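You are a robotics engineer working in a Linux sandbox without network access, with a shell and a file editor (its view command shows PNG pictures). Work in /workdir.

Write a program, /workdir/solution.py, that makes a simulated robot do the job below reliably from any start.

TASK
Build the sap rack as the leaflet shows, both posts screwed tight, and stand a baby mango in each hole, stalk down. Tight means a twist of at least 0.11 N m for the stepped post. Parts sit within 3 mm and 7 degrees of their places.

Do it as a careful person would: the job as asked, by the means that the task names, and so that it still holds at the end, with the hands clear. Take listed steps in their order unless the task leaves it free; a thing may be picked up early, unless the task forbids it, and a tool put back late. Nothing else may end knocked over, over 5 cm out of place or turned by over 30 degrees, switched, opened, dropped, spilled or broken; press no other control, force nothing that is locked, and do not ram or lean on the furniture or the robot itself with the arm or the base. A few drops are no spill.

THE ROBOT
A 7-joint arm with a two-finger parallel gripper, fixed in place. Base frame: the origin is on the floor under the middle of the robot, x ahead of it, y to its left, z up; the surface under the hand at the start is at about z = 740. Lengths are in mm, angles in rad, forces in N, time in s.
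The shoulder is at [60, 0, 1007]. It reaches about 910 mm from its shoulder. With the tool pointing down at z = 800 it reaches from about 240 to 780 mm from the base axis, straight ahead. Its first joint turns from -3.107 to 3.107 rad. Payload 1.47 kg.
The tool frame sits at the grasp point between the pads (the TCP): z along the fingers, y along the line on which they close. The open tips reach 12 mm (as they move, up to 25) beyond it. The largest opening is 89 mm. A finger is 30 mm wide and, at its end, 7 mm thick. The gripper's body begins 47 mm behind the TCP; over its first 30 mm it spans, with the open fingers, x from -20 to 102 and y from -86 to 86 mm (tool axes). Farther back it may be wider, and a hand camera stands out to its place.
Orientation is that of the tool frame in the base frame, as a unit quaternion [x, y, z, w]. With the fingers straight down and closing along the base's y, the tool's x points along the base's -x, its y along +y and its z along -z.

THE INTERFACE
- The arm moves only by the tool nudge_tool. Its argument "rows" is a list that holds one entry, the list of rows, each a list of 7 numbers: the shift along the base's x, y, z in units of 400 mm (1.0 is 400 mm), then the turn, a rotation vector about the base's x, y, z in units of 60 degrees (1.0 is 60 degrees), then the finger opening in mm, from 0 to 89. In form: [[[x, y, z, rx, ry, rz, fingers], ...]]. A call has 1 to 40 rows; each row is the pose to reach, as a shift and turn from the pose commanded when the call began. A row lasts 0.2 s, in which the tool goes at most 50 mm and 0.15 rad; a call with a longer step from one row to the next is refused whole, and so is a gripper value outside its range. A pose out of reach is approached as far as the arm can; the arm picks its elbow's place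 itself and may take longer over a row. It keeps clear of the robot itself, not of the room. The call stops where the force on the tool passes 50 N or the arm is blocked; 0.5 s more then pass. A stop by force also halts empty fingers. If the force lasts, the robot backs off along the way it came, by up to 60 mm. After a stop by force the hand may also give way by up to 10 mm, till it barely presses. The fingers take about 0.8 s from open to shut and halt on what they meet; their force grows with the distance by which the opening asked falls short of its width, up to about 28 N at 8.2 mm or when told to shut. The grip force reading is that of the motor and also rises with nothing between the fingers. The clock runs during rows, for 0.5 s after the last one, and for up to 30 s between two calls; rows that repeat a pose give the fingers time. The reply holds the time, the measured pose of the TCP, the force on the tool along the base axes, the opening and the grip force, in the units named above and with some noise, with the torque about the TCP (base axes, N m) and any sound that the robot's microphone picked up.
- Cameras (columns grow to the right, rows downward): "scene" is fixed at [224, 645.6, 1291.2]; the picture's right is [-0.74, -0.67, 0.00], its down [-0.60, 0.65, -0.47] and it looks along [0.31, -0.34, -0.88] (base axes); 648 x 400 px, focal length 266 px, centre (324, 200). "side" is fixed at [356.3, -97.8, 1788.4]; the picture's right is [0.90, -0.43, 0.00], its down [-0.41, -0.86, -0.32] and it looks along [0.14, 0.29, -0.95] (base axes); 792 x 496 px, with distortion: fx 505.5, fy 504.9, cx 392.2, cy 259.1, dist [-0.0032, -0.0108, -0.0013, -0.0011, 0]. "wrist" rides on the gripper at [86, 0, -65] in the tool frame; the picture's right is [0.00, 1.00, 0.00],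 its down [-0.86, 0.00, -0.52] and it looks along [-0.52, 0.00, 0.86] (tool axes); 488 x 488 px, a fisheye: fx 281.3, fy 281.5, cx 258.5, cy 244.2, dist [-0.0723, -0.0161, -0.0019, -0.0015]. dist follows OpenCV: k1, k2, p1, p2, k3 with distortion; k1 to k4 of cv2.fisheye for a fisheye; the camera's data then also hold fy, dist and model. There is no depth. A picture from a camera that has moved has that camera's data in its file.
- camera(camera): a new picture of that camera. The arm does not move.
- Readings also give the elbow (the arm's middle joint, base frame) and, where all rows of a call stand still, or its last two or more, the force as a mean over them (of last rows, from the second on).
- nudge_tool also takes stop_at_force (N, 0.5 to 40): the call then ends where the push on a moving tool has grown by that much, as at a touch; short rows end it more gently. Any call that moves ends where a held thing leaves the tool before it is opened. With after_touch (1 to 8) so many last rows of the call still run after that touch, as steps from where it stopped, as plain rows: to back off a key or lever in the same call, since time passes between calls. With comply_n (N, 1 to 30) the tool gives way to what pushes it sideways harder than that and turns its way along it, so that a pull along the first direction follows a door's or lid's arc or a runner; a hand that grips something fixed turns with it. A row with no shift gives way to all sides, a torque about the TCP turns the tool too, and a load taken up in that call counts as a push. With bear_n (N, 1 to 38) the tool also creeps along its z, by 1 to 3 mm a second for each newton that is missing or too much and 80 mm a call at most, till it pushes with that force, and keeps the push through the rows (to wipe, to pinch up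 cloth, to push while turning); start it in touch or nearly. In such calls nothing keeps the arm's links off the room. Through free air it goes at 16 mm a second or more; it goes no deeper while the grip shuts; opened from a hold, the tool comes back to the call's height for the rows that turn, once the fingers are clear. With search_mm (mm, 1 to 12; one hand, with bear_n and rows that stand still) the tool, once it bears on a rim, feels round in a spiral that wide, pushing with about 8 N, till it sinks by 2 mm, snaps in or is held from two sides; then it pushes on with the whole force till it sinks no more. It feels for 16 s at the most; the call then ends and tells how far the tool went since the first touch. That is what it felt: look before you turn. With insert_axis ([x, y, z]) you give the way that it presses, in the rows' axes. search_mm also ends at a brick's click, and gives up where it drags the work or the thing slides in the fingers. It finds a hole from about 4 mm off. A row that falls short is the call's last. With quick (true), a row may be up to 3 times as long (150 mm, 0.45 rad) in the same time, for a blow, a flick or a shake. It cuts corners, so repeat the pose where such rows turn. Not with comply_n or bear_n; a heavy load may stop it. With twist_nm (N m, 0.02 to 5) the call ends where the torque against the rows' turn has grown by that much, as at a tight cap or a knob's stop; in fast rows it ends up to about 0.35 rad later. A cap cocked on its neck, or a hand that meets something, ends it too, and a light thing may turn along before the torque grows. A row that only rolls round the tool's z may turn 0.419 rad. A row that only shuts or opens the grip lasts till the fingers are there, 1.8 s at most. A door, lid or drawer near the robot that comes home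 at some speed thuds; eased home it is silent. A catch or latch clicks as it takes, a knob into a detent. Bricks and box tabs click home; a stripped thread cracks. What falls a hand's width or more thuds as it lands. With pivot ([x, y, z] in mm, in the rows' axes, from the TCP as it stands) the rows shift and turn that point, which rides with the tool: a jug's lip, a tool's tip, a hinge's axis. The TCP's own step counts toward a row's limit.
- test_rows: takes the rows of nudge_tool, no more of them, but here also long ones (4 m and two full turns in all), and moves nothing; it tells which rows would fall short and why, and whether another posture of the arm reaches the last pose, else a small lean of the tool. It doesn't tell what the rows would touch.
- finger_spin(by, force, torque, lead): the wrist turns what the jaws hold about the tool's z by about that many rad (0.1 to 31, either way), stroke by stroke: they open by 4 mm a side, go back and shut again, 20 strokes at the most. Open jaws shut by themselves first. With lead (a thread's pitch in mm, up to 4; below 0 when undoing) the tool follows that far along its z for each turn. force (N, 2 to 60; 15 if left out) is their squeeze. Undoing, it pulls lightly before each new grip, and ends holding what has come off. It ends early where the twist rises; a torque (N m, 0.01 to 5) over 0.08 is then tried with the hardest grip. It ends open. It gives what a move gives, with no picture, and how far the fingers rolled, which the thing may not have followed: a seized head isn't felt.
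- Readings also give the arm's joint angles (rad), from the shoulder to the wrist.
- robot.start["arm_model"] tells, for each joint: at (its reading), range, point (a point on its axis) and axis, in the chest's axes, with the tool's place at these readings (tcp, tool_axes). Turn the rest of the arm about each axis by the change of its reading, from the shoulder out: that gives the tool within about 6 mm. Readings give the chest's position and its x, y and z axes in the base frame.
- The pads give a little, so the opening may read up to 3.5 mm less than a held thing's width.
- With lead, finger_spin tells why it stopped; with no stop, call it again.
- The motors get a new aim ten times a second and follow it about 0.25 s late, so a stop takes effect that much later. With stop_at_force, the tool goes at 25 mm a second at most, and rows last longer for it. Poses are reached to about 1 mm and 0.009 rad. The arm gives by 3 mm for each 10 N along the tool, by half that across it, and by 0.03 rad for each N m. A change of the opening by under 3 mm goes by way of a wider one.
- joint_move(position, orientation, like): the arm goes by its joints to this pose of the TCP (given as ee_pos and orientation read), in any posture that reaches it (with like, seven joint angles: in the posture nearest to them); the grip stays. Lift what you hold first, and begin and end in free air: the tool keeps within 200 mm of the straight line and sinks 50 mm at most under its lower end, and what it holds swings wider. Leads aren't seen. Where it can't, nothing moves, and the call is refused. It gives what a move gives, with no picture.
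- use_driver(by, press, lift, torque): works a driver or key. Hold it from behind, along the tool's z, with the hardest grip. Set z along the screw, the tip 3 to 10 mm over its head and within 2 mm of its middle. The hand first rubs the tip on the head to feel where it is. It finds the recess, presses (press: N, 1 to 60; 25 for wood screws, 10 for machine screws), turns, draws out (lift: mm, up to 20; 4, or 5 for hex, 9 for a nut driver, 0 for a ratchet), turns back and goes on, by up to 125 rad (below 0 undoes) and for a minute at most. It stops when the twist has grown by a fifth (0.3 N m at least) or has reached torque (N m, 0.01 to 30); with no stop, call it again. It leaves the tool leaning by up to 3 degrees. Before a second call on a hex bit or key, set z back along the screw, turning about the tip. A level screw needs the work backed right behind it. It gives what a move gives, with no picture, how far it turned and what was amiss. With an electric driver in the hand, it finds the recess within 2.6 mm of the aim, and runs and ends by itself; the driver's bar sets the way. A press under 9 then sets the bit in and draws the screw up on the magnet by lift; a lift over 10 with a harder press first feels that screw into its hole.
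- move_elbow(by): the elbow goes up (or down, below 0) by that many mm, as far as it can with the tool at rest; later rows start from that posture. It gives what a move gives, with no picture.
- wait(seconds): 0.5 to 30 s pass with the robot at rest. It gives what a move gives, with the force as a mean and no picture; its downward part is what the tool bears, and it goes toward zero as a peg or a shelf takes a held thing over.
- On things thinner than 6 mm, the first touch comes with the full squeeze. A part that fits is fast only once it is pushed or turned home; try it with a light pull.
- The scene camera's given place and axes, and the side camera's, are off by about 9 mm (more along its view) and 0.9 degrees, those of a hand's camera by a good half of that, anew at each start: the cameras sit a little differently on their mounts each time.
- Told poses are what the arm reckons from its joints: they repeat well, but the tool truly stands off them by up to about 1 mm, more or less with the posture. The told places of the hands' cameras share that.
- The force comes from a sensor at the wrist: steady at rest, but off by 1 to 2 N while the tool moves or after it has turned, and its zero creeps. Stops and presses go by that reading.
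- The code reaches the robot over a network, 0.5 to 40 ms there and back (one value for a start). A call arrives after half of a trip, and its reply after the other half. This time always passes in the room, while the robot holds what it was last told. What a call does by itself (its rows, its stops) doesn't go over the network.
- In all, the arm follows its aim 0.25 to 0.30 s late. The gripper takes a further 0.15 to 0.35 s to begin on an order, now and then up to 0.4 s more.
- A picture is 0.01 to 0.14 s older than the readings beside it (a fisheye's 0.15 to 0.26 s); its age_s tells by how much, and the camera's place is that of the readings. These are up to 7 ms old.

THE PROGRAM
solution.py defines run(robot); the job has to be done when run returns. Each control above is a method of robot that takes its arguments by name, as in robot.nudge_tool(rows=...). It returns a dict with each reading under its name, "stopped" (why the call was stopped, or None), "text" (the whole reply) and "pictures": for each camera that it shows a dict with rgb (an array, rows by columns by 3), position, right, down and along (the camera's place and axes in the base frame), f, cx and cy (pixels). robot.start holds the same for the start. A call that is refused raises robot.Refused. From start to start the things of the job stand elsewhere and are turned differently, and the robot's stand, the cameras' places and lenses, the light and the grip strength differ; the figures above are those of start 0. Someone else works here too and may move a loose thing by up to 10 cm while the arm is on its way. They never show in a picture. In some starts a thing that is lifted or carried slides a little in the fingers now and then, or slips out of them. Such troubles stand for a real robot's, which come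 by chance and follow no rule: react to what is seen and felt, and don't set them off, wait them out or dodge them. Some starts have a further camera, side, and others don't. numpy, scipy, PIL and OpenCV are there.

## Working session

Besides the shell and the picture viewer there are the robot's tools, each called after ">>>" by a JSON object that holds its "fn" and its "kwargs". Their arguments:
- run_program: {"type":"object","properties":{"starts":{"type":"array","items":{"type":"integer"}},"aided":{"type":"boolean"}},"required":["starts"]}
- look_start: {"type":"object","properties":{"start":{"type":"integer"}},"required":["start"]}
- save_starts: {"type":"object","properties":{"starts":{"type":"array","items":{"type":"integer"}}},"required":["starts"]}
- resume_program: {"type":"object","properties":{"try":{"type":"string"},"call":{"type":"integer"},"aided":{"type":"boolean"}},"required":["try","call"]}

Start 0 reads:
time: 0.0
ee_pos: [251.8, 395.5, 987.6]
orientation: [0.0, 1.0, 0.0, 0.0]
contact_force: [0.0, 0.0, 0.0]
wrist_torque: [0.0, 0.0, 0.0]
finger_gap: 88.8
gripper_force: 0.1
joint angles: [1.1, -0.112, 0.017, 2.105, 0.002, 1.148, -2.025]
elbow: [68.1, 18.0, 1303.9]
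chest position: [0.1, 0.1, 1007.1]
chest axes: [[1.0, 0.0002, 0.0], [-0.0002, 1.0, 0.0], [0.0, 0.0, 1.0]]
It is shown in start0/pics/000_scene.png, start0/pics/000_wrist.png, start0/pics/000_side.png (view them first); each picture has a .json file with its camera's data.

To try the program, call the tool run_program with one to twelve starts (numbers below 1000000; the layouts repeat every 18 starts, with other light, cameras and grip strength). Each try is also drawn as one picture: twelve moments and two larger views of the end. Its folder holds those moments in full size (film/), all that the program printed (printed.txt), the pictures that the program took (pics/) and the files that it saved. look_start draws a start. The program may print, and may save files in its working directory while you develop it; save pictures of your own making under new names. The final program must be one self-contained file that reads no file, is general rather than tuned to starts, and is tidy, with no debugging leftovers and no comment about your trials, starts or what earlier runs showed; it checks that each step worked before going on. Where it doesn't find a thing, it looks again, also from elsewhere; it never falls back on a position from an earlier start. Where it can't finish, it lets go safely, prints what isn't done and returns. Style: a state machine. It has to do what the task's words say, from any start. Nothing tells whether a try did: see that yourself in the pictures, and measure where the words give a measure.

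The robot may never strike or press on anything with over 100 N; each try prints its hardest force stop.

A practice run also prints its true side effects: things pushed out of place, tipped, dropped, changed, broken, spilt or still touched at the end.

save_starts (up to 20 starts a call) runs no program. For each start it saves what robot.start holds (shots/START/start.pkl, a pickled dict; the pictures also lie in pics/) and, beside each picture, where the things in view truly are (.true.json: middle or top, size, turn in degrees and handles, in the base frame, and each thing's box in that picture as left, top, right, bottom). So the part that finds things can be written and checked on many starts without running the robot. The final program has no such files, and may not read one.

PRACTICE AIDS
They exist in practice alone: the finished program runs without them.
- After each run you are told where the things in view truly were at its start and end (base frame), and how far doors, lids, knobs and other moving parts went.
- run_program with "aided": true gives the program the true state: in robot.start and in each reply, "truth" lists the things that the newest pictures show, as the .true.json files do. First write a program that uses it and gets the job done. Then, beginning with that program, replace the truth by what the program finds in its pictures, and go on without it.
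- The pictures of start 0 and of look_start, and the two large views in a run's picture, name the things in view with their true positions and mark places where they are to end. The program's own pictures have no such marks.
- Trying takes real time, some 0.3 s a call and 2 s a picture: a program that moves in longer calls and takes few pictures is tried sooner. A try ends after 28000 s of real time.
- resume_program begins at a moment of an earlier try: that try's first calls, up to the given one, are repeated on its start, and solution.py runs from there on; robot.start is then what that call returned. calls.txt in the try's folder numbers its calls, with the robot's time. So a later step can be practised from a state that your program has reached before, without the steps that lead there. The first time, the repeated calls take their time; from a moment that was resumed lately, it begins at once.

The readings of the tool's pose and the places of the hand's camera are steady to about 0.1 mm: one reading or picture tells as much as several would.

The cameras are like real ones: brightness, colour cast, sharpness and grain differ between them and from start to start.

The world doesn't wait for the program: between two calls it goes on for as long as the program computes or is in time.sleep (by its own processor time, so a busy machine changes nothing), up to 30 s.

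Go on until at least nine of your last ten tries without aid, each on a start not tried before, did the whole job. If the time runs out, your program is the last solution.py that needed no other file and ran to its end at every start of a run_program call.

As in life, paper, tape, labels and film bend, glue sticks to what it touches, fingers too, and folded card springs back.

```bash
cd /workdir; ls -laR . | head -50; for f in start0/pics/*.json; do echo $f; cat $f; echo; done; nproc; free -g; python3 -c "import cv2, scipy, numpy; print(cv2.__version__, scipy.__version__, numpy.__version__)"; python3 --version
```

```text
.:
total 16
drwxr-xr-x  4 agent agent 4096 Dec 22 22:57 .
drwxr-xr-x 22 root  root  4096 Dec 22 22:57 ..
drwxr-xr-x  2 agent agent 4096 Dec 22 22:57 pics
drwxr-xr-x  3 agent agent 4096 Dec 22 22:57 start0

./pics:
total 8
drwxr-xr-x 2 agent agent 4096 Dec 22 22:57 .
drwxr-xr-x 4 agent agent 4096 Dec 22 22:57 ..

./start0:
total 12
drwxr-xr-x 3 agent agent 4096 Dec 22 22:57 .
drwxr-xr-x 4 agent agent 4096 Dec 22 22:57 ..
drwxr-xr-x 2 agent agent 4096 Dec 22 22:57 pics

./start0/pics:
total 1284
drwxr-xr-x 2 agent agent   4096 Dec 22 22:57 .
drwxr-xr-x 3 agent agent   4096 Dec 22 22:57 ..
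-rw-r--r-- 1 agent agent    197 Jan  1  1970 000_scene.json
-rw-r--r-- 1 agent agent 396182 Jan  1  1970 000_scene.png
-rw-r--r-- 1 agent agent    275 Jan  1  1970 000_side.json
-rw-r--r-- 1 agent agent 529596 Jan  1  1970 000_side.png
-rw-r--r-- 1 agent agent    273 Jan  1  1970 000_wrist.json
-rw-r--r-- 1 agent agent 363026 Jan  1  1970 000_wrist.png
start0/pics/000_scene.json
{"position": [224.0, 645.6, 1291.2], "right": [-0.7379, -0.6749, 0.0], "down": [-0.5971, 0.6529, -0.4661], "along": [0.3145, -0.3439, -0.8848], "f": 265.8, "cx": 324.0, "cy": 200.0, "age_s": 0.033}
start0/pics/000_side.json
{"position": [356.3, -97.8, 1788.4], "right": [0.9038, -0.4279, 0.0], "down": [-0.4051, -0.8557, -0.322], "along": [0.1378, 0.291, -0.9467], "f": 505.5, "cx": 392.2, "cy": 259.1, "fy": 504.9, "dist": [-0.0032, -0.0108, -0.0013, -0.0011, 0], "model": "radial", "age_s": 0.023}
start0/pics/000_wrist.json
{"position": [165.4, 395.6, 1051.1], "right": [0.0003, 1.0, -0.0007], "down": [0.8557, 0.0001, 0.5175], "along": [0.5175, -0.0008, -0.8557], "f": 281.3, "cx": 258.5, "cy": 244.2, "fy": 281.5, "dist": [-0.0723, -0.0161, -0.0019, -0.0015], "model": "fisheye", "age_s": 0.213}
2
               total        used        free      shared  buff/cache   available
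Mem:               3           0           3           0           0           3
Swap:              0           0           0
4.12.0 1.16.1 2.3.5
Python 3.13.15
```

View /workdir/start0/pics/000_scene.png

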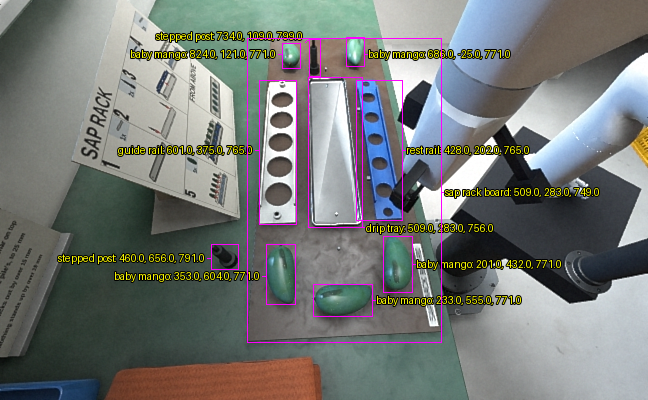

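View /workdir/start0/pics/000_wrist.png

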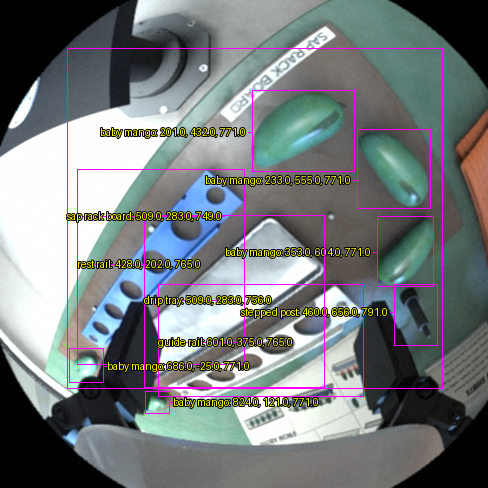

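View /workdir/start0/pics/000_side.png

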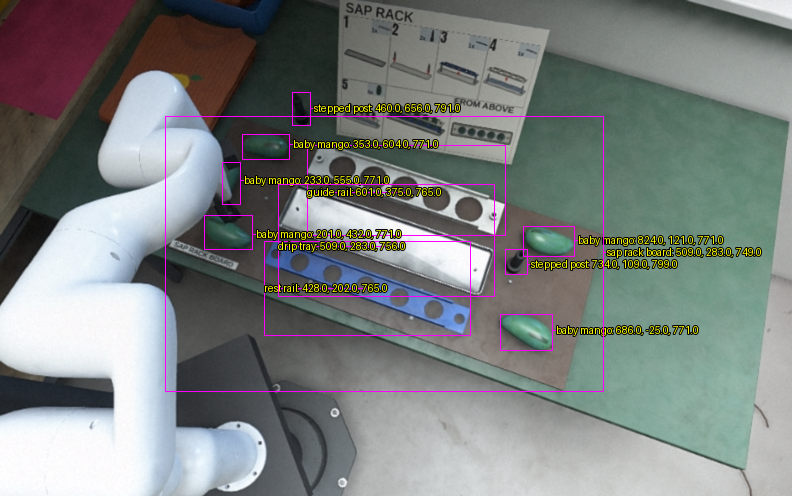

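>>> {"fn": "save_starts", "kwargs": {"starts": [0,1,2,3,4,5,6,7,8,9,10,11,12,13,14,15,16,17]}}

```text
shots/0: start.pkl, pics/000_scene.true.json, pics/000_wrist.true.json, pics/000_side.true.json
shots/1: start.pkl, pics/000_scene.true.json, pics/000_wrist.true.json, pics/000_side.true.json
shots/2: start.pkl, pics/000_scene.true.json, pics/000_wrist.true.json, pics/000_side.true.json
shots/3: start.pkl, pics/000_scene.true.json, pics/000_wrist.true.json, pics/000_side.true.json
shots/4: start.pkl, pics/000_scene.true.json, pics/000_wrist.true.json, pics/000_side.true.json
shots/5: start.pkl, pics/000_scene.true.json, pics/000_wrist.true.json, pics/000_side.true.json
shots/6: start.pkl, pics/000_scene.true.json, pics/000_wrist.true.json, pics/000_side.true.json
shots/7: start.pkl, pics/000_scene.true.json, pics/000_wrist.true.json, pics/000_side.true.json
shots/8: start.pkl, pics/000_scene.true.json, pics/000_wrist.true.json, pics/000_side.true.json
shots/9: start.pkl, pics/000_scene.true.json, pics/000_wrist.true.json, pics/000_side.true.json
shots/10: start.pkl, pics/000_scene.true.json, pics/000_wrist.true.json, pics/000_side.true.json
shots/11: start.pkl, pics/000_scene.true.json, pics/000_wrist.true.json, pics/000_side.true.json
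shots/12: start.pkl, pics/000_scene.true.json, pics/000_wrist.true.json, pics/000_side.true.json
shots/13: start.pkl, pics/000_scene.true.json, pics/000_wrist.true.json, pics/000_side.true.json
shots/14: start.pkl, pics/000_scene.true.json, pics/000_wrist.true.json, pics/000_side.true.json
shots/15: start.pkl, pics/000_scene.true.json, pics/000_wrist.true.json, pics/000_side.true.json
shots/16: start.pkl, pics/000_scene.true.json, pics/000_wrist.true.json, pics/000_side.true.json
shots/17: start.pkl, pics/000_scene.true.json, pics/000_wrist.true.json, pics/000_side.true.json
```

```bash
cd /workdir; ls -R shots/0; cat shots/0/pics/000_scene.true.json; echo; python3 -c "
import pickle
s=pickle.load(open('shots/0/start.pkl','rb'))
for k,v in s.items():
    if k=='pictures':
        for c,p in v.items(): print(c,{a:(b if a!='rgb' else b.shape) for a,b in p.items()})
    else: print(k,repr(v))
"
```

```text
shots/0:
pics
start.pkl

shots/0/pics:
000_scene.json
000_scene.png
000_scene.true.json
000_side.json
000_side.png
000_side.true.json
000_wrist.json
000_wrist.png
000_wrist.true.json
{"time_s": 0.0, "things": [{"name": "rest rail", "centre": [428.0, 202.0, 765.0], "size": [448.0, 56.0, 18.0], "yaw": -45.0, "tilt": 0, "foot_top_z": [756.0, 774.0], "box": [356, 80, 402, 220]}, {"name": "guide rail", "centre": [601.0, 375.0, 765.0], "size": [448.0, 78.0, 18.0], "yaw": -45.0, "tilt": 0, "foot_top_z": [756.0, 774.0], "box": [259, 80, 296, 224]}, {"name": "baby mango", "centre": [353.0, 604.0, 771.0], "size": [110.0, 54.0, 49.0], "yaw": -37.0, "tilt": 6, "foot_top_z": [741.0, 801.0], "box": [266, 244, 295, 304]}, {"name": "baby mango", "centre": [233.0, 555.0, 771.0], "size": [110.0, 54.0, 49.0], "yaw": 50.0, "tilt": 6, "foot_top_z": [741.0, 801.0], "box": [313, 284, 372, 316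]}, {"name": "baby mango", "centre": [201.0, 432.0, 771.0], "size": [110.0, 54.0, 49.0], "yaw": 127.0, "tilt": 6, "foot_top_z": [741.0, 801.0], "box": [383, 236, 412, 292]}, {"name": "baby mango", "centre": [824.0, 121.0, 771.0], "size": [110.0, 54.0, 49.0], "yaw": 140.0, "tilt": 6, "foot_top_z": [741.0, 801.0], "box": [282, 43, 300, 68]}, {"name": "baby mango", "centre": [686.0, -25.0, 771.0], "size": [110.0, 54.0, 49.0], "yaw": -57.0, "tilt": 6, "foot_top_z": [741.0, 801.0], "box": [346, 37, 364, 66]}, {"name": "stepped post", "centre": [460.0, 656.0, 791.0], "size": [32.0, 32.0, 102.0], "yaw": 76.0, "tilt": 0, "foot_top_z": [740.0, 842.0], "box": [211, 244, 238, 269]}, {"name": "stepped post", "centre": [734.0, 109.0, 799.0], "size": [32.0, 32.0, 102.0], "yaw": -45.0, "tilt": 0, "foot_top_z": [748.0, 850.0], "box": [309, 39, 320, 76]}, {"name": "drip tray", "centre": [509.0, 283.0, 756.0], "size": [470.0, 110.0, 16.0], "yaw": -45.0, "tilt": 0, "foot_top_z": [748.0, 764.0], "box": [308, 77, 362, 227]}, {"name": "sap rack board", "centre": [509.0, 283.0, 749.0], "size": [900.0, 360.0, 19.0], "yaw": -45.0, "tilt": 0, "foot_top_z": [740.0, 759.0], "box": [247, 38, 441, 342]}]}
stopped None
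text 'time: 0.0\nee_pos: [251.8, 395.5, 987.6]\norientation: [0.0, 1.0, 0.0, 0.0]\ncontact_force: [0.0, 0.0, 0.0]\nwrist_torque: [0.0, 0.0, 0.0]\nfinger_gap: 88.8\ngripper_force: 0.1\njoint angles: [1.1, -0.112, 0.017, 2.105, 0.002, 1.148, -2.025]\nelbow: [68.1, 18.0, 1303.9]\nchest position: [0.1, 0.1, 1007.1]\nchest axes: [[1.0, 0.0002, 0.0], [-0.0002, 1.0, 0.0], [0.0, 0.0, 1.0]]'
time 0.0
ee_pos [251.8, 395.5, 987.6]
orientation [0.0, 1.0, 0.0, 0.0]
contact_force [0.0, 0.0, 0.0]
wrist_torque [0.0, 0.0, 0.0]
finger_gap 88.8
gripper_force 0.1
joint angles [1.1, -0.112, 0.017, 2.105, 0.002, 1.148, -2.025]
elbow [68.1, 18.0, 1303.9]
chest position [0.1, 0.1, 1007.1]
chest axes [[1.0, 0.0002, 0.0], [-0.0002, 1.0, 0.0], [0.0, 0.0, 1.0]]
scene {'position': array([ 224. ,  645.6, 1291.2]), 'right': array([-0.7379, -0.6749,  0.    ]), 'down': array([-0.5971,  0.6529, -0.4661]), 'along': array([ 0.3145, -0.3439, -0.8848]), 'f': 265.8, 'cx': 324.0, 'cy': 200.0, 'age_s': 0.033, 'rgb': (400, 648, 3)}
wrist {'position': array([ 165.4,  395.6, 1051.1]), 'right': array([ 3.e-04,  1.e+00, -7.e-04]), 'down': array([8.557e-01, 1.000e-04, 5.175e-01]), 'along': array([ 5.175e-01, -8.000e-04, -8.557e-01]), 'f': 281.3, 'cx': 258.5, 'cy': 244.2, 'fy': 281.5, 'dist': array([-0.0723, -0.0161, -0.0019, -0.0015]), 'model': 'fisheye', 'age_s': 0.213, 'rgb': (488, 488, 3)}
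side {'position': array([ 356.3,  -97.8, 1788.4]), 'right': array([ 0.9038, -0.4279,  0.    ]), 'down': array([-0.4051, -0.8557, -0.322 ]), 'along': array([ 0.1378,  0.291 , -0.9467]), 'f': 505.5, 'cx': 392.2, 'cy': 259.1, 'fy': 504.9, 'dist': array([-0.0032, -0.0108, -0.0013, -0.0011,  0.    ]), 'model': 'radial', 'age_s': 0.023, 'rgb': (496, 792, 3)}
arm_model {'at': [1.10026, -0.11188, 0.01815, 2.10469, 0.00209, 1.14878, -2.02388], 'range': [[-3.05433, 3.05433], [-2.02458, 2.05949], [-3.05433, 3.05433], [-0.05236, 3.15905], [-3.05433, 3.05433], [-1.65806, 3.10669], [-3.05433, 3.05433]], 'point': [[60.0, 0.0, 0.0], [60.0, 0.0, 0.0], [45.2, -29.1, 291.2], [68.0, 17.8, 297.0], [218.6, 327.3, 227.4], [218.6, 327.3, 227.4], [251.9, 395.6, 130.4]], 'axis': [[0.0, 0.0, 1.0], [-0.8913, 0.4534, 0.0], [-0.0506, -0.0995, 0.9938], [-0.8994, 0.4372, -0.002], [0.3996, 0.82, -0.4097], [-0.899, 0.438, -0.0001], [0.0001, -0.0001, -1.0]], 'slides': [False, False, False, False, False, False, False], 'tcp': [251.9, 395.6, -19.4], 'tool_axes': [[-1.0, 0.0004, -0.0001], [0.0004, 1.0, -0.0001], [0.0001, -0.0001, -1.0]]}
```

```bash
cd /workdir; cat > /tmp/dump.py <<'E'
import pickle,json,glob
for i in range(18):
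    s=pickle.load(open(f'shots/{i}/start.pkl','rb'))
    print('==',i,s['ee_pos'],s['orientation'],s['joint angles'],s['chest position'],list(s['pictures']))
    for c,p in s['pictures'].items(): print('   ',c,p['position'],p['along'],p['f'],p['rgb'].shape,p.get('model'))
    T={}
    for f in glob.glob(f'shots/{i}/pics/*.true.json'):
        for t in json.load(open(f))['things']:
            T[(t['name'],tuple(t['centre']))]=t
    for k in sorted(T): t=T[k]; print('      ',t['name'],t['centre'],t['size'],t['yaw'],t['tilt'],t['foot_top_z'])
E
python3 /tmp/dump.py | head -130
```

```text
== 0 [251.8, 395.5, 987.6] [0.0, 1.0, 0.0, 0.0] [1.1, -0.112, 0.017, 2.105, 0.002, 1.148, -2.025] [0.1, 0.1, 1007.1] ['scene', 'wrist', 'side']
    scene [ 224.   645.6 1291.2] [ 0.3145 -0.3439 -0.8848] 265.8 (400, 648, 3) None
    wrist [ 165.4  395.6 1051.1] [ 5.175e-01 -8.000e-04 -8.557e-01] 281.3 (488, 488, 3) fisheye
    side [ 356.3  -97.8 1788.4] [ 0.1378  0.291  -0.9467] 505.5 (496, 792, 3) radial
       baby mango [201.0, 432.0, 771.0] [110.0, 54.0, 49.0] 127.0 6 [741.0, 801.0]
       baby mango [233.0, 555.0, 771.0] [110.0, 54.0, 49.0] 50.0 6 [741.0, 801.0]
       baby mango [353.0, 604.0, 771.0] [110.0, 54.0, 49.0] -37.0 6 [741.0, 801.0]
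       baby mango [686.0, -25.0, 771.0] [110.0, 54.0, 49.0] -57.0 6 [741.0, 801.0]
       baby mango [824.0, 121.0, 771.0] [110.0, 54.0, 49.0] 140.0 6 [741.0, 801.0]
       drip tray [509.0, 283.0, 756.0] [470.0, 110.0, 16.0] -45.0 0 [748.0, 764.0]
       guide rail [601.0, 375.0, 765.0] [448.0, 78.0, 18.0] -45.0 0 [756.0, 774.0]
       rest rail [428.0, 202.0, 765.0] [448.0, 56.0, 18.0] -45.0 0 [756.0, 774.0]
       sap rack board [509.0, 283.0, 749.0] [900.0, 360.0, 19.0] -45.0 0 [740.0, 759.0]
       stepped post [460.0, 656.0, 791.0] [32.0, 32.0, 102.0] 76.0 0 [740.0, 842.0]
       stepped post [734.0, 109.0, 799.0] [32.0, 32.0, 102.0] -45.0 0 [748.0, 850.0]
== 1 [314.9, 334.9, 1005.9] [0.0, 1.0, 0.0, 0.0] [0.909, -0.187, 0.01, 2.129, 0.002, 1.199, -2.224] [0.1, 0.2, 1006.8] ['scene', 'wrist', 'side']
    scene [ 395.2 -491.  1294.8] [-0.3779  0.7044 -0.6009] 241.2 (400, 648, 3) None
    wrist [ 228.6  334.7 1068.5] [ 0.5163  0.001  -0.8564] 281.3 (488, 488, 3) fisheye
    side [ 388.   360.1 1817.8] [ 0.032  -0.2177 -0.9755] 417.6 (496, 792, 3) radial
       baby mango [201.0, 361.0, 771.0] [110.0, 54.0, 49.0] 127.0 6 [741.0, 801.0]
       baby mango [233.0, 484.0, 771.0] [110.0, 54.0, 49.0] 50.0 6 [741.0, 801.0]
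       baby mango [353.0, 534.0, 771.0] [110.0, 54.0, 49.0] -37.0 6 [741.0, 801.0]
       baby mango [686.0, -96.0, 771.0] [110.0, 54.0, 49.0] -57.0 6 [741.0, 801.0]
       baby mango [824.0, 50.0, 771.0] [110.0, 54.0, 49.0] 140.0 6 [741.0, 801.0]
       drip tray [509.0, 212.0, 756.0] [470.0, 110.0, 16.0] -45.0 0 [748.0, 764.0]
       guide rail [601.0, 304.0, 765.0] [448.0, 78.0, 18.0] -45.0 0 [756.0, 774.0]
       rest rail [428.0, 131.0, 765.0] [448.0, 56.0, 18.0] -45.0 0 [756.0, 774.0]
       sap rack board [509.0, 212.0, 749.0] [900.0, 360.0, 19.0] -45.0 0 [740.0, 759.0]
       stepped post [322.0, 150.0, 799.0] [32.0, 32.0, 102.0] -154.0 0 [748.0, 850.0]
       stepped post [576.0, -95.0, 799.0] [32.0, 32.0, 102.0] -177.0 0 [748.0, 850.0]
== 2 [461.3, -40.6, 986.1] [-0.001, 1.0, -0.001, 0.0] [1.412, 1.077, -2.014, 2.147, 0.922, 1.628, 2.271] [-0.1, -0.1, 1007.3] ['scene', 'wrist', 'side']
    scene [ 220.5  495.7 1450.4] [ 0.0411 -0.3368 -0.9407] 235.7 (400, 648, 3) None
    wrist [ 375.4  -40.7 1049.6] [ 0.5156  0.0016 -0.8568] 281.3 (488, 488, 3) fisheye
    side [ 200.4   98.9 2162.2] [ 0.2399  0.0634 -0.9687] 686.1 (496, 792, 3) radial
       baby mango [237.0, 396.0, 771.0] [110.0, 54.0, 49.0] 127.0 6 [741.0, 801.0]
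       baby mango [269.0, 519.0, 771.0] [110.0, 54.0, 49.0] 50.0 6 [741.0, 801.0]
       baby mango [388.0, 569.0, 771.0] [110.0, 54.0, 49.0] -37.0 6 [741.0, 801.0]
       baby mango [722.0, -60.0, 771.0] [110.0, 54.0, 49.0] -57.0 6 [741.0, 801.0]
       baby mango [860.0, 85.0, 771.0] [110.0, 54.0, 49.0] 140.0 6 [741.0, 801.0]
       drip tray [544.0, 248.0, 756.0] [470.0, 110.0, 16.0] -45.0 0 [748.0, 764.0]
       guide rail [636.0, 340.0, 765.0] [448.0, 78.0, 18.0] -45.0 0 [756.0, 774.0]
       rest rail [463.0, 166.0, 765.0] [448.0, 56.0, 18.0] -45.0 0 [756.0, 774.0]
       sap rack board [544.0, 248.0, 749.0] [900.0, 360.0, 19.0] -45.0 0 [740.0, 759.0]
       stepped post [166.0, 460.0, 799.0] [32.0, 32.0, 102.0] 59.0 0 [748.0, 850.0]
       stepped post [824.0, -97.0, 799.0] [32.0, 32.0, 102.0] 139.0 0 [748.0, 850.0]
== 3 [461.3, 36.2, 996.6] [0.001, 1.0, 0.0, 0.0] [1.548, -0.796, -1.121, 2.155, -0.705, 1.443, -2.45] [0.0, -0.1, 1007.0] ['scene', 'wrist', 'side']
    scene [ 401.4 -495.1 1450.8] [ 0.1079  0.381  -0.9183] 275.1 (400, 648, 3) None
    wrist [ 376.4   36.4 1057.7] [ 5.171e-01  6.000e-04 -8.559e-01] 281.3 (488, 488, 3) fisheye
    side [ 346.2  -10.6 2178.5] [ 0.0219 -0.1534 -0.9879] 664.3 (496, 792, 3) radial
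       baby mango [348.0, 113.0, 771.0] [110.0, 54.0, 49.0] 82.0 6 [741.0, 801.0]
       baby mango [367.0, -553.0, 771.0] [110.0, 54.0, 49.0] -102.0 6 [741.0, 801.0]
       baby mango [457.0, 177.0, 771.0] [110.0, 54.0, 49.0] 5.0 6 [741.0, 801.0]
       baby mango [577.0, 128.0, 771.0] [110.0, 54.0, 49.0] -82.0 6 [741.0, 801.0]
       baby mango [681.0, -502.0, 763.0] [110.0, 54.0, 49.0] 86.0 6 [733.0, 793.0]
       drip tray [460.0, -210.0, 756.0] [470.0, 110.0, 16.0] -90.0 0 [748.0, 764.0]
       guide rail [590.0, -210.0, 765.0] [448.0, 78.0, 18.0] -90.0 0 [756.0, 774.0]
       rest rail [345.0, -210.0, 765.0] [448.0, 56.0, 18.0] -90.0 0 [756.0, 774.0]
       sap rack board [460.0, -210.0, 749.0] [900.0, 360.0, 19.0] -90.0 0 [740.0, 759.0]
       sap rack leaflet [779.0, -169.0, 873.0] [420.0, 193.0, 265.0] -86.0 0 [740.0, 1005.0]
       stepped post [465.0, 99.0, 799.0] [32.0, 32.0, 102.0] -110.0 0 [748.0, 850.0]
       stepped post [529.0, -499.0, 799.0] [32.0, 32.0, 102.0] 94.0 0 [748.0, 850.0]
== 4 [249.4, -267.2, 1092.1] [-0.003, 1.0, -0.001, 0.001] [-0.935, -0.508, -0.014, 2.157, -0.005, 1.489, 2.189] [0.0, -0.0, 1006.8] ['scene', 'wrist', 'side']
    scene [ 404.5 -496.8 1451. ] [ 0.3545  0.2544 -0.8998] 240.7 (400, 648, 3) None
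    wrist [ 162.8 -267.8 1155.3] [ 0.5198  0.0023 -0.8543] 281.3 (488, 488, 3) fisheye
    side [ 245.2  152.5 1850.4] [ 0.2211 -0.1919 -0.9562] 422.9 (496, 792, 3) radial
       baby mango [347.0, 163.0, 771.0] [110.0, 54.0, 49.0] 82.0 6 [741.0, 801.0]
       baby mango [368.0, -503.0, 771.0] [110.0, 54.0, 49.0] -102.0 6 [741.0, 801.0]
       baby mango [457.0, 227.0, 771.0] [110.0, 54.0, 49.0] 5.0 6 [741.0, 801.0]
       baby mango [568.0, -498.0, 771.0] [110.0, 54.0, 49.0] 95.0 6 [741.0, 801.0]
       baby mango [577.0, 178.0, 771.0] [110.0, 54.0, 49.0] -82.0 6 [741.0, 801.0]
       drip tray [460.0, -160.0, 756.0] [470.0, 110.0, 16.0] -90.0 0 [748.0, 764.0]
       guide rail [590.0, -160.0, 765.0] [448.0, 78.0, 18.0] -90.0 0 [756.0, 774.0]
       rest rail [291.0, -165.0, 760.0] [448.0, 56.0, 18.0] 91.0 15 [743.0, 777.0]
       sap rack board [460.0, -160.0, 749.0] [900.0, 360.0, 19.0] -90.0 0 [740.0, 759.0]
       stepped post [343.0, -598.0, 799.0] [32.0, 32.0, 102.0] -157.0 0 [748.0, 850.0]
       stepped post [732.0, 190.0, 753.0] [32.0, 32.0, 102.0] 115.0 95 [729.0, 776.0]
== 5 [464.7, 263.3, 1010.0] [0.0, 1.0, 0.0, 0.0] [0.497, 0.019, 0.08, 1.895, -0.002, 1.227, -2.562] [-0.1, 0.1, 1007.2] ['scene', 'wrist', 'side']
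    scene [ 220.3 -490.3 1294.2] [ 0.022   0.7618 -0.6475] 268.5 (400, 648, 3) None
    wrist [ 378.3  263.4 1073.1] [ 5.191e-01 -8.000e-04 -8.547e-01] 281.3 (488, 488, 3) fisheye
    side [ 278.4  100.8 1896.6] [ 0.1099 -0.01   -0.9939] 581.6 (496, 792, 3) radial
       baby mango [348.0, 413.0, 771.0] [110.0, 54.0, 49.0] 82.0 6 [741.0, 801.0]
       baby mango [368.0, -253.0, 771.0] [110.0, 54.0, 49.0] -102.0 6 [741.0, 801.0]
       baby mango [457.0, 477.0, 771.0] [110.0, 54.0, 49.0] 5.0 6 [741.0, 801.0]
       baby mango [568.0, -248.0, 771.0] [110.0, 54.0, 49.0] 95.0 6 [741.0, 801.0]
       baby mango [666.0, 469.0, 765.0] [110.0, 54.0, 49.0] -34.0 16 [729.0, 800.0]
       drip tray [460.0, 90.0, 756.0] [470.0, 110.0, 16.0] -90.0 0 [748.0, 764.0]
       guide rail [590.0, 90.0, 765.0] [448.0, 78.0, 18.0] -90.0 0 [756.0, 774.0]
       rest rail [345.0, 90.0, 765.0] [448.0, 56.0, 18.0] -90.0 0 [756.0, 774.0]
       sap rack board [460.0, 90.0, 749.0] [900.0, 360.0, 19.0] -90.0 0 [740.0, 759.0]
       sap rack leaflet [771.0, 40.0, 873.0] [420.0, 193.0, 265.0] -85.0 0 [740.0, 1005.0]
       stepped post [442.0, 398.0, 799.0] [32.0, 32.0, 102.0] 67.0 0 [748.0, 850.0]
       stepped post [733.0, -217.0, 791.0] [32.0, 32.0, 102.0] -16.0 0 [740.0, 842.0]
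== 6 [363.7, 286.3, 1079.0] [-0.001, 1.0, 0.001, 0.001] [0.71, -0.209, 0.04, 1.943, 0.007, 1.407, -2.395] [0.0, -0.2, 1007.1] ['scene', 'wrist', 'side']
    scene [  55.6  494.9 1292.2] [ 0.4363 -0.4006 -0.8057] 227.1 (400, 648, 3) None
    wrist [ 277.5  286.2 1141.9] [ 5.180e-01  6.000e-04 -8.553e-01] 281.3 (488, 488, 3) fisheye
    side [ 358.5  120.5 1874.2] [ 0.0692  0.1936 -0.9786] 445.2 (496, 792, 3) radial
       baby mango [201.0, 502.0, 771.0] [110.0, 54.0, 49.0] 127.0 6 [741.0, 801.0]
       baby mango [233.0, 625.0, 771.0] [110.0, 54.0, 49.0] 50.0 6 [741.0, 801.0]
       baby mango [401.0, 762.0, 764.0] [110.0, 54.0, 49.0] -13.0 16 [732.0, 796.0]
       baby mango [686.0, 46.0, 771.0] [110.0, 54.0, 49.0] -57.0 6 [741.0, 801.0]
       baby mango [881.0, 282.0, 765.0] [110.0, 54.0, 49.0] 54.0 14 [731.0, 799.0]
       drip tray [509.0, 354.0, 756.0] [470.0, 110.0, 16.0] -45.0 0 [748.0, 764.0]
       guide rail [601.0, 446.0, 765.0] [448.0, 78.0, 18.0] -45.0 0 [756.0, 774.0]
       rest rail [428.0, 272.0, 765.0] [448.0, 56.0, 18.0] -45.0 0 [756.0, 774.0]
       sap rack board [509.0, 354.0, 749.0] [900.0, 360.0, 19.0] -45.0 0 [740.0, 759.0]
       stepped post [130.0, 573.0, 799.0] [32.0, 32.0, 102.0] -163.0 0 [748.0, 850.0]
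       stepped post [593.0, 35.0, 799.0] [32.0, 32.0, 102.0] -45.0 0 [748.0, 850.0]
== 7 [369.0, 131.7, 1072.4] [0.0, 1.0, 0.0, 0.001] [1.196, -0.613, -0.574, 2.183, -0.319, 1.492, -2.409] [0.0, -0.0, 1007.1] ['scene', 'wrist', 'side']
    scene [  56.7  646.6 1452.2] [ 0.5266 -0.2721 -0.8054] 257.1 (400, 648, 3) None
    wrist [ 282.6  131.7 1135.9] [ 0.5188 -0.0009 -0.8549] 281.3 (488, 488, 3) fisheye
    side [ 148.3   68.1 1763.6] [ 0.2979  0.1438 -0.9437] 498.2 (496, 792, 3) radial
       baby mango [201.0, 432.0, 771.0] [110.0, 54.0, 49.0] 127.0 6 [741.0, 801.0]
       baby mango [233.0, 555.0, 771.0] [110.0, 54.0, 49.0] 50.0 6 [741.0, 801.0]
       baby mango [353.0, 604.0, 771.0] [110.0, 54.0, 49.0] -37.0 6 [741.0, 801.0]
       baby mango [686.0, -25.0, 771.0] [110.0, 54.0, 49.0] -57.0 6 [741.0, 801.0]
       baby mango [824.0, 121.0, 771.0] [110.0, 54.0, 49.0] 140.0 6 [741.0, 801.0]
       drip tray [509.0, 283.0, 756.0] [470.0, 110.0, 16.0] -45.0 0 [748.0, 764.0]
       guide rail [601.0, 375.0, 765.0] [448.0, 78.0, 18.0] -45.0 0 [756.0, 774.0]
       rest rail [428.0, 202.0, 765.0] [448.0, 56.0, 18.0] -45.0 0 [756.0, 774.0]
       sap rack board [509.0, 283.0, 749.0] [900.0, 360.0, 19.0] -45.0 0 [740.0, 759.0]
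       stepped post [279.0, 458.0, 799.0] [32.0, 32.0, 102.0] 45.0 0 [748.0, 850.0]
       stepped post [735.0, 28.0, 799.0] [32.0, 32.0, 102.0] 25.0 0 [748.0, 850.0]
== 8 [448.6, 97.9, 1041.5] [0.0, 1.0, 0.0, 0.0] [1.574, -0.642, -1.016, 2.068, -0.538, 1.466, -2.417] [0.1, -0.0, 1007.2] ['scene', 'wrist', 'side']
    scene [ 226.1 -496.3 1451.9] [ 0.4802  0.2872 -0.8288] 291.2 (400, 648, 3) None
    wrist [ 362.2   97.6 1105.2] [ 0.5182 -0.0009 -0.8552] 281.3 (488, 488, 3) fisheye
    side [ -58.9  149.5 2149.7] [ 0.3211 -0.2166 -0.9219] 686.1 (496, 792, 3) radial
       baby mango [348.0, 163.0, 771.0] [110.0, 54.0, 49.0] 82.0 6 [741.0, 801.0]
       baby mango [367.0, -503.0, 771.0] [110.0, 54.0, 49.0] -102.0 6 [741.0, 801.0]
       baby mango [457.0, 227.0, 771.0] [110.0, 54.0, 49.0] 5.0 6 [741.0, 801.0]
       baby mango [568.0, -498.0, 771.0] [110.0, 54.0, 49.0] 95.0 6 [741.0, 801.0]
```

```bash
cd /workdir; mkdir -p v; python3 -c "
import pickle,cv2,numpy as np
for cam in ['scene','side','wrist']:
    ims=[]
    for i in range(18):
        s=pickle.load(open(f'shots/{i}/start.pkl','rb'))
        im=s['pictures'][cam]['rgb'][:,:,::-1].copy() if cam in s['pictures'] else np.zeros((400,648,3),np.uint8)
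        im=cv2.resize(im,(648,400) if cam!='wrist' else (488,488))
        cv2.putText(im,str(i),(5,25),0,1,(0,255,255),2)
        ims.append(im)
    for h in range(2):
        x=ims[h*9:h*9+9]
        cv2.imwrite(f'v/{cam}_{h}.png',np.vstack([np.hstack(x[r*3:r*3+3]) for r in range(3)]))
"
```

```text
(no output)
```

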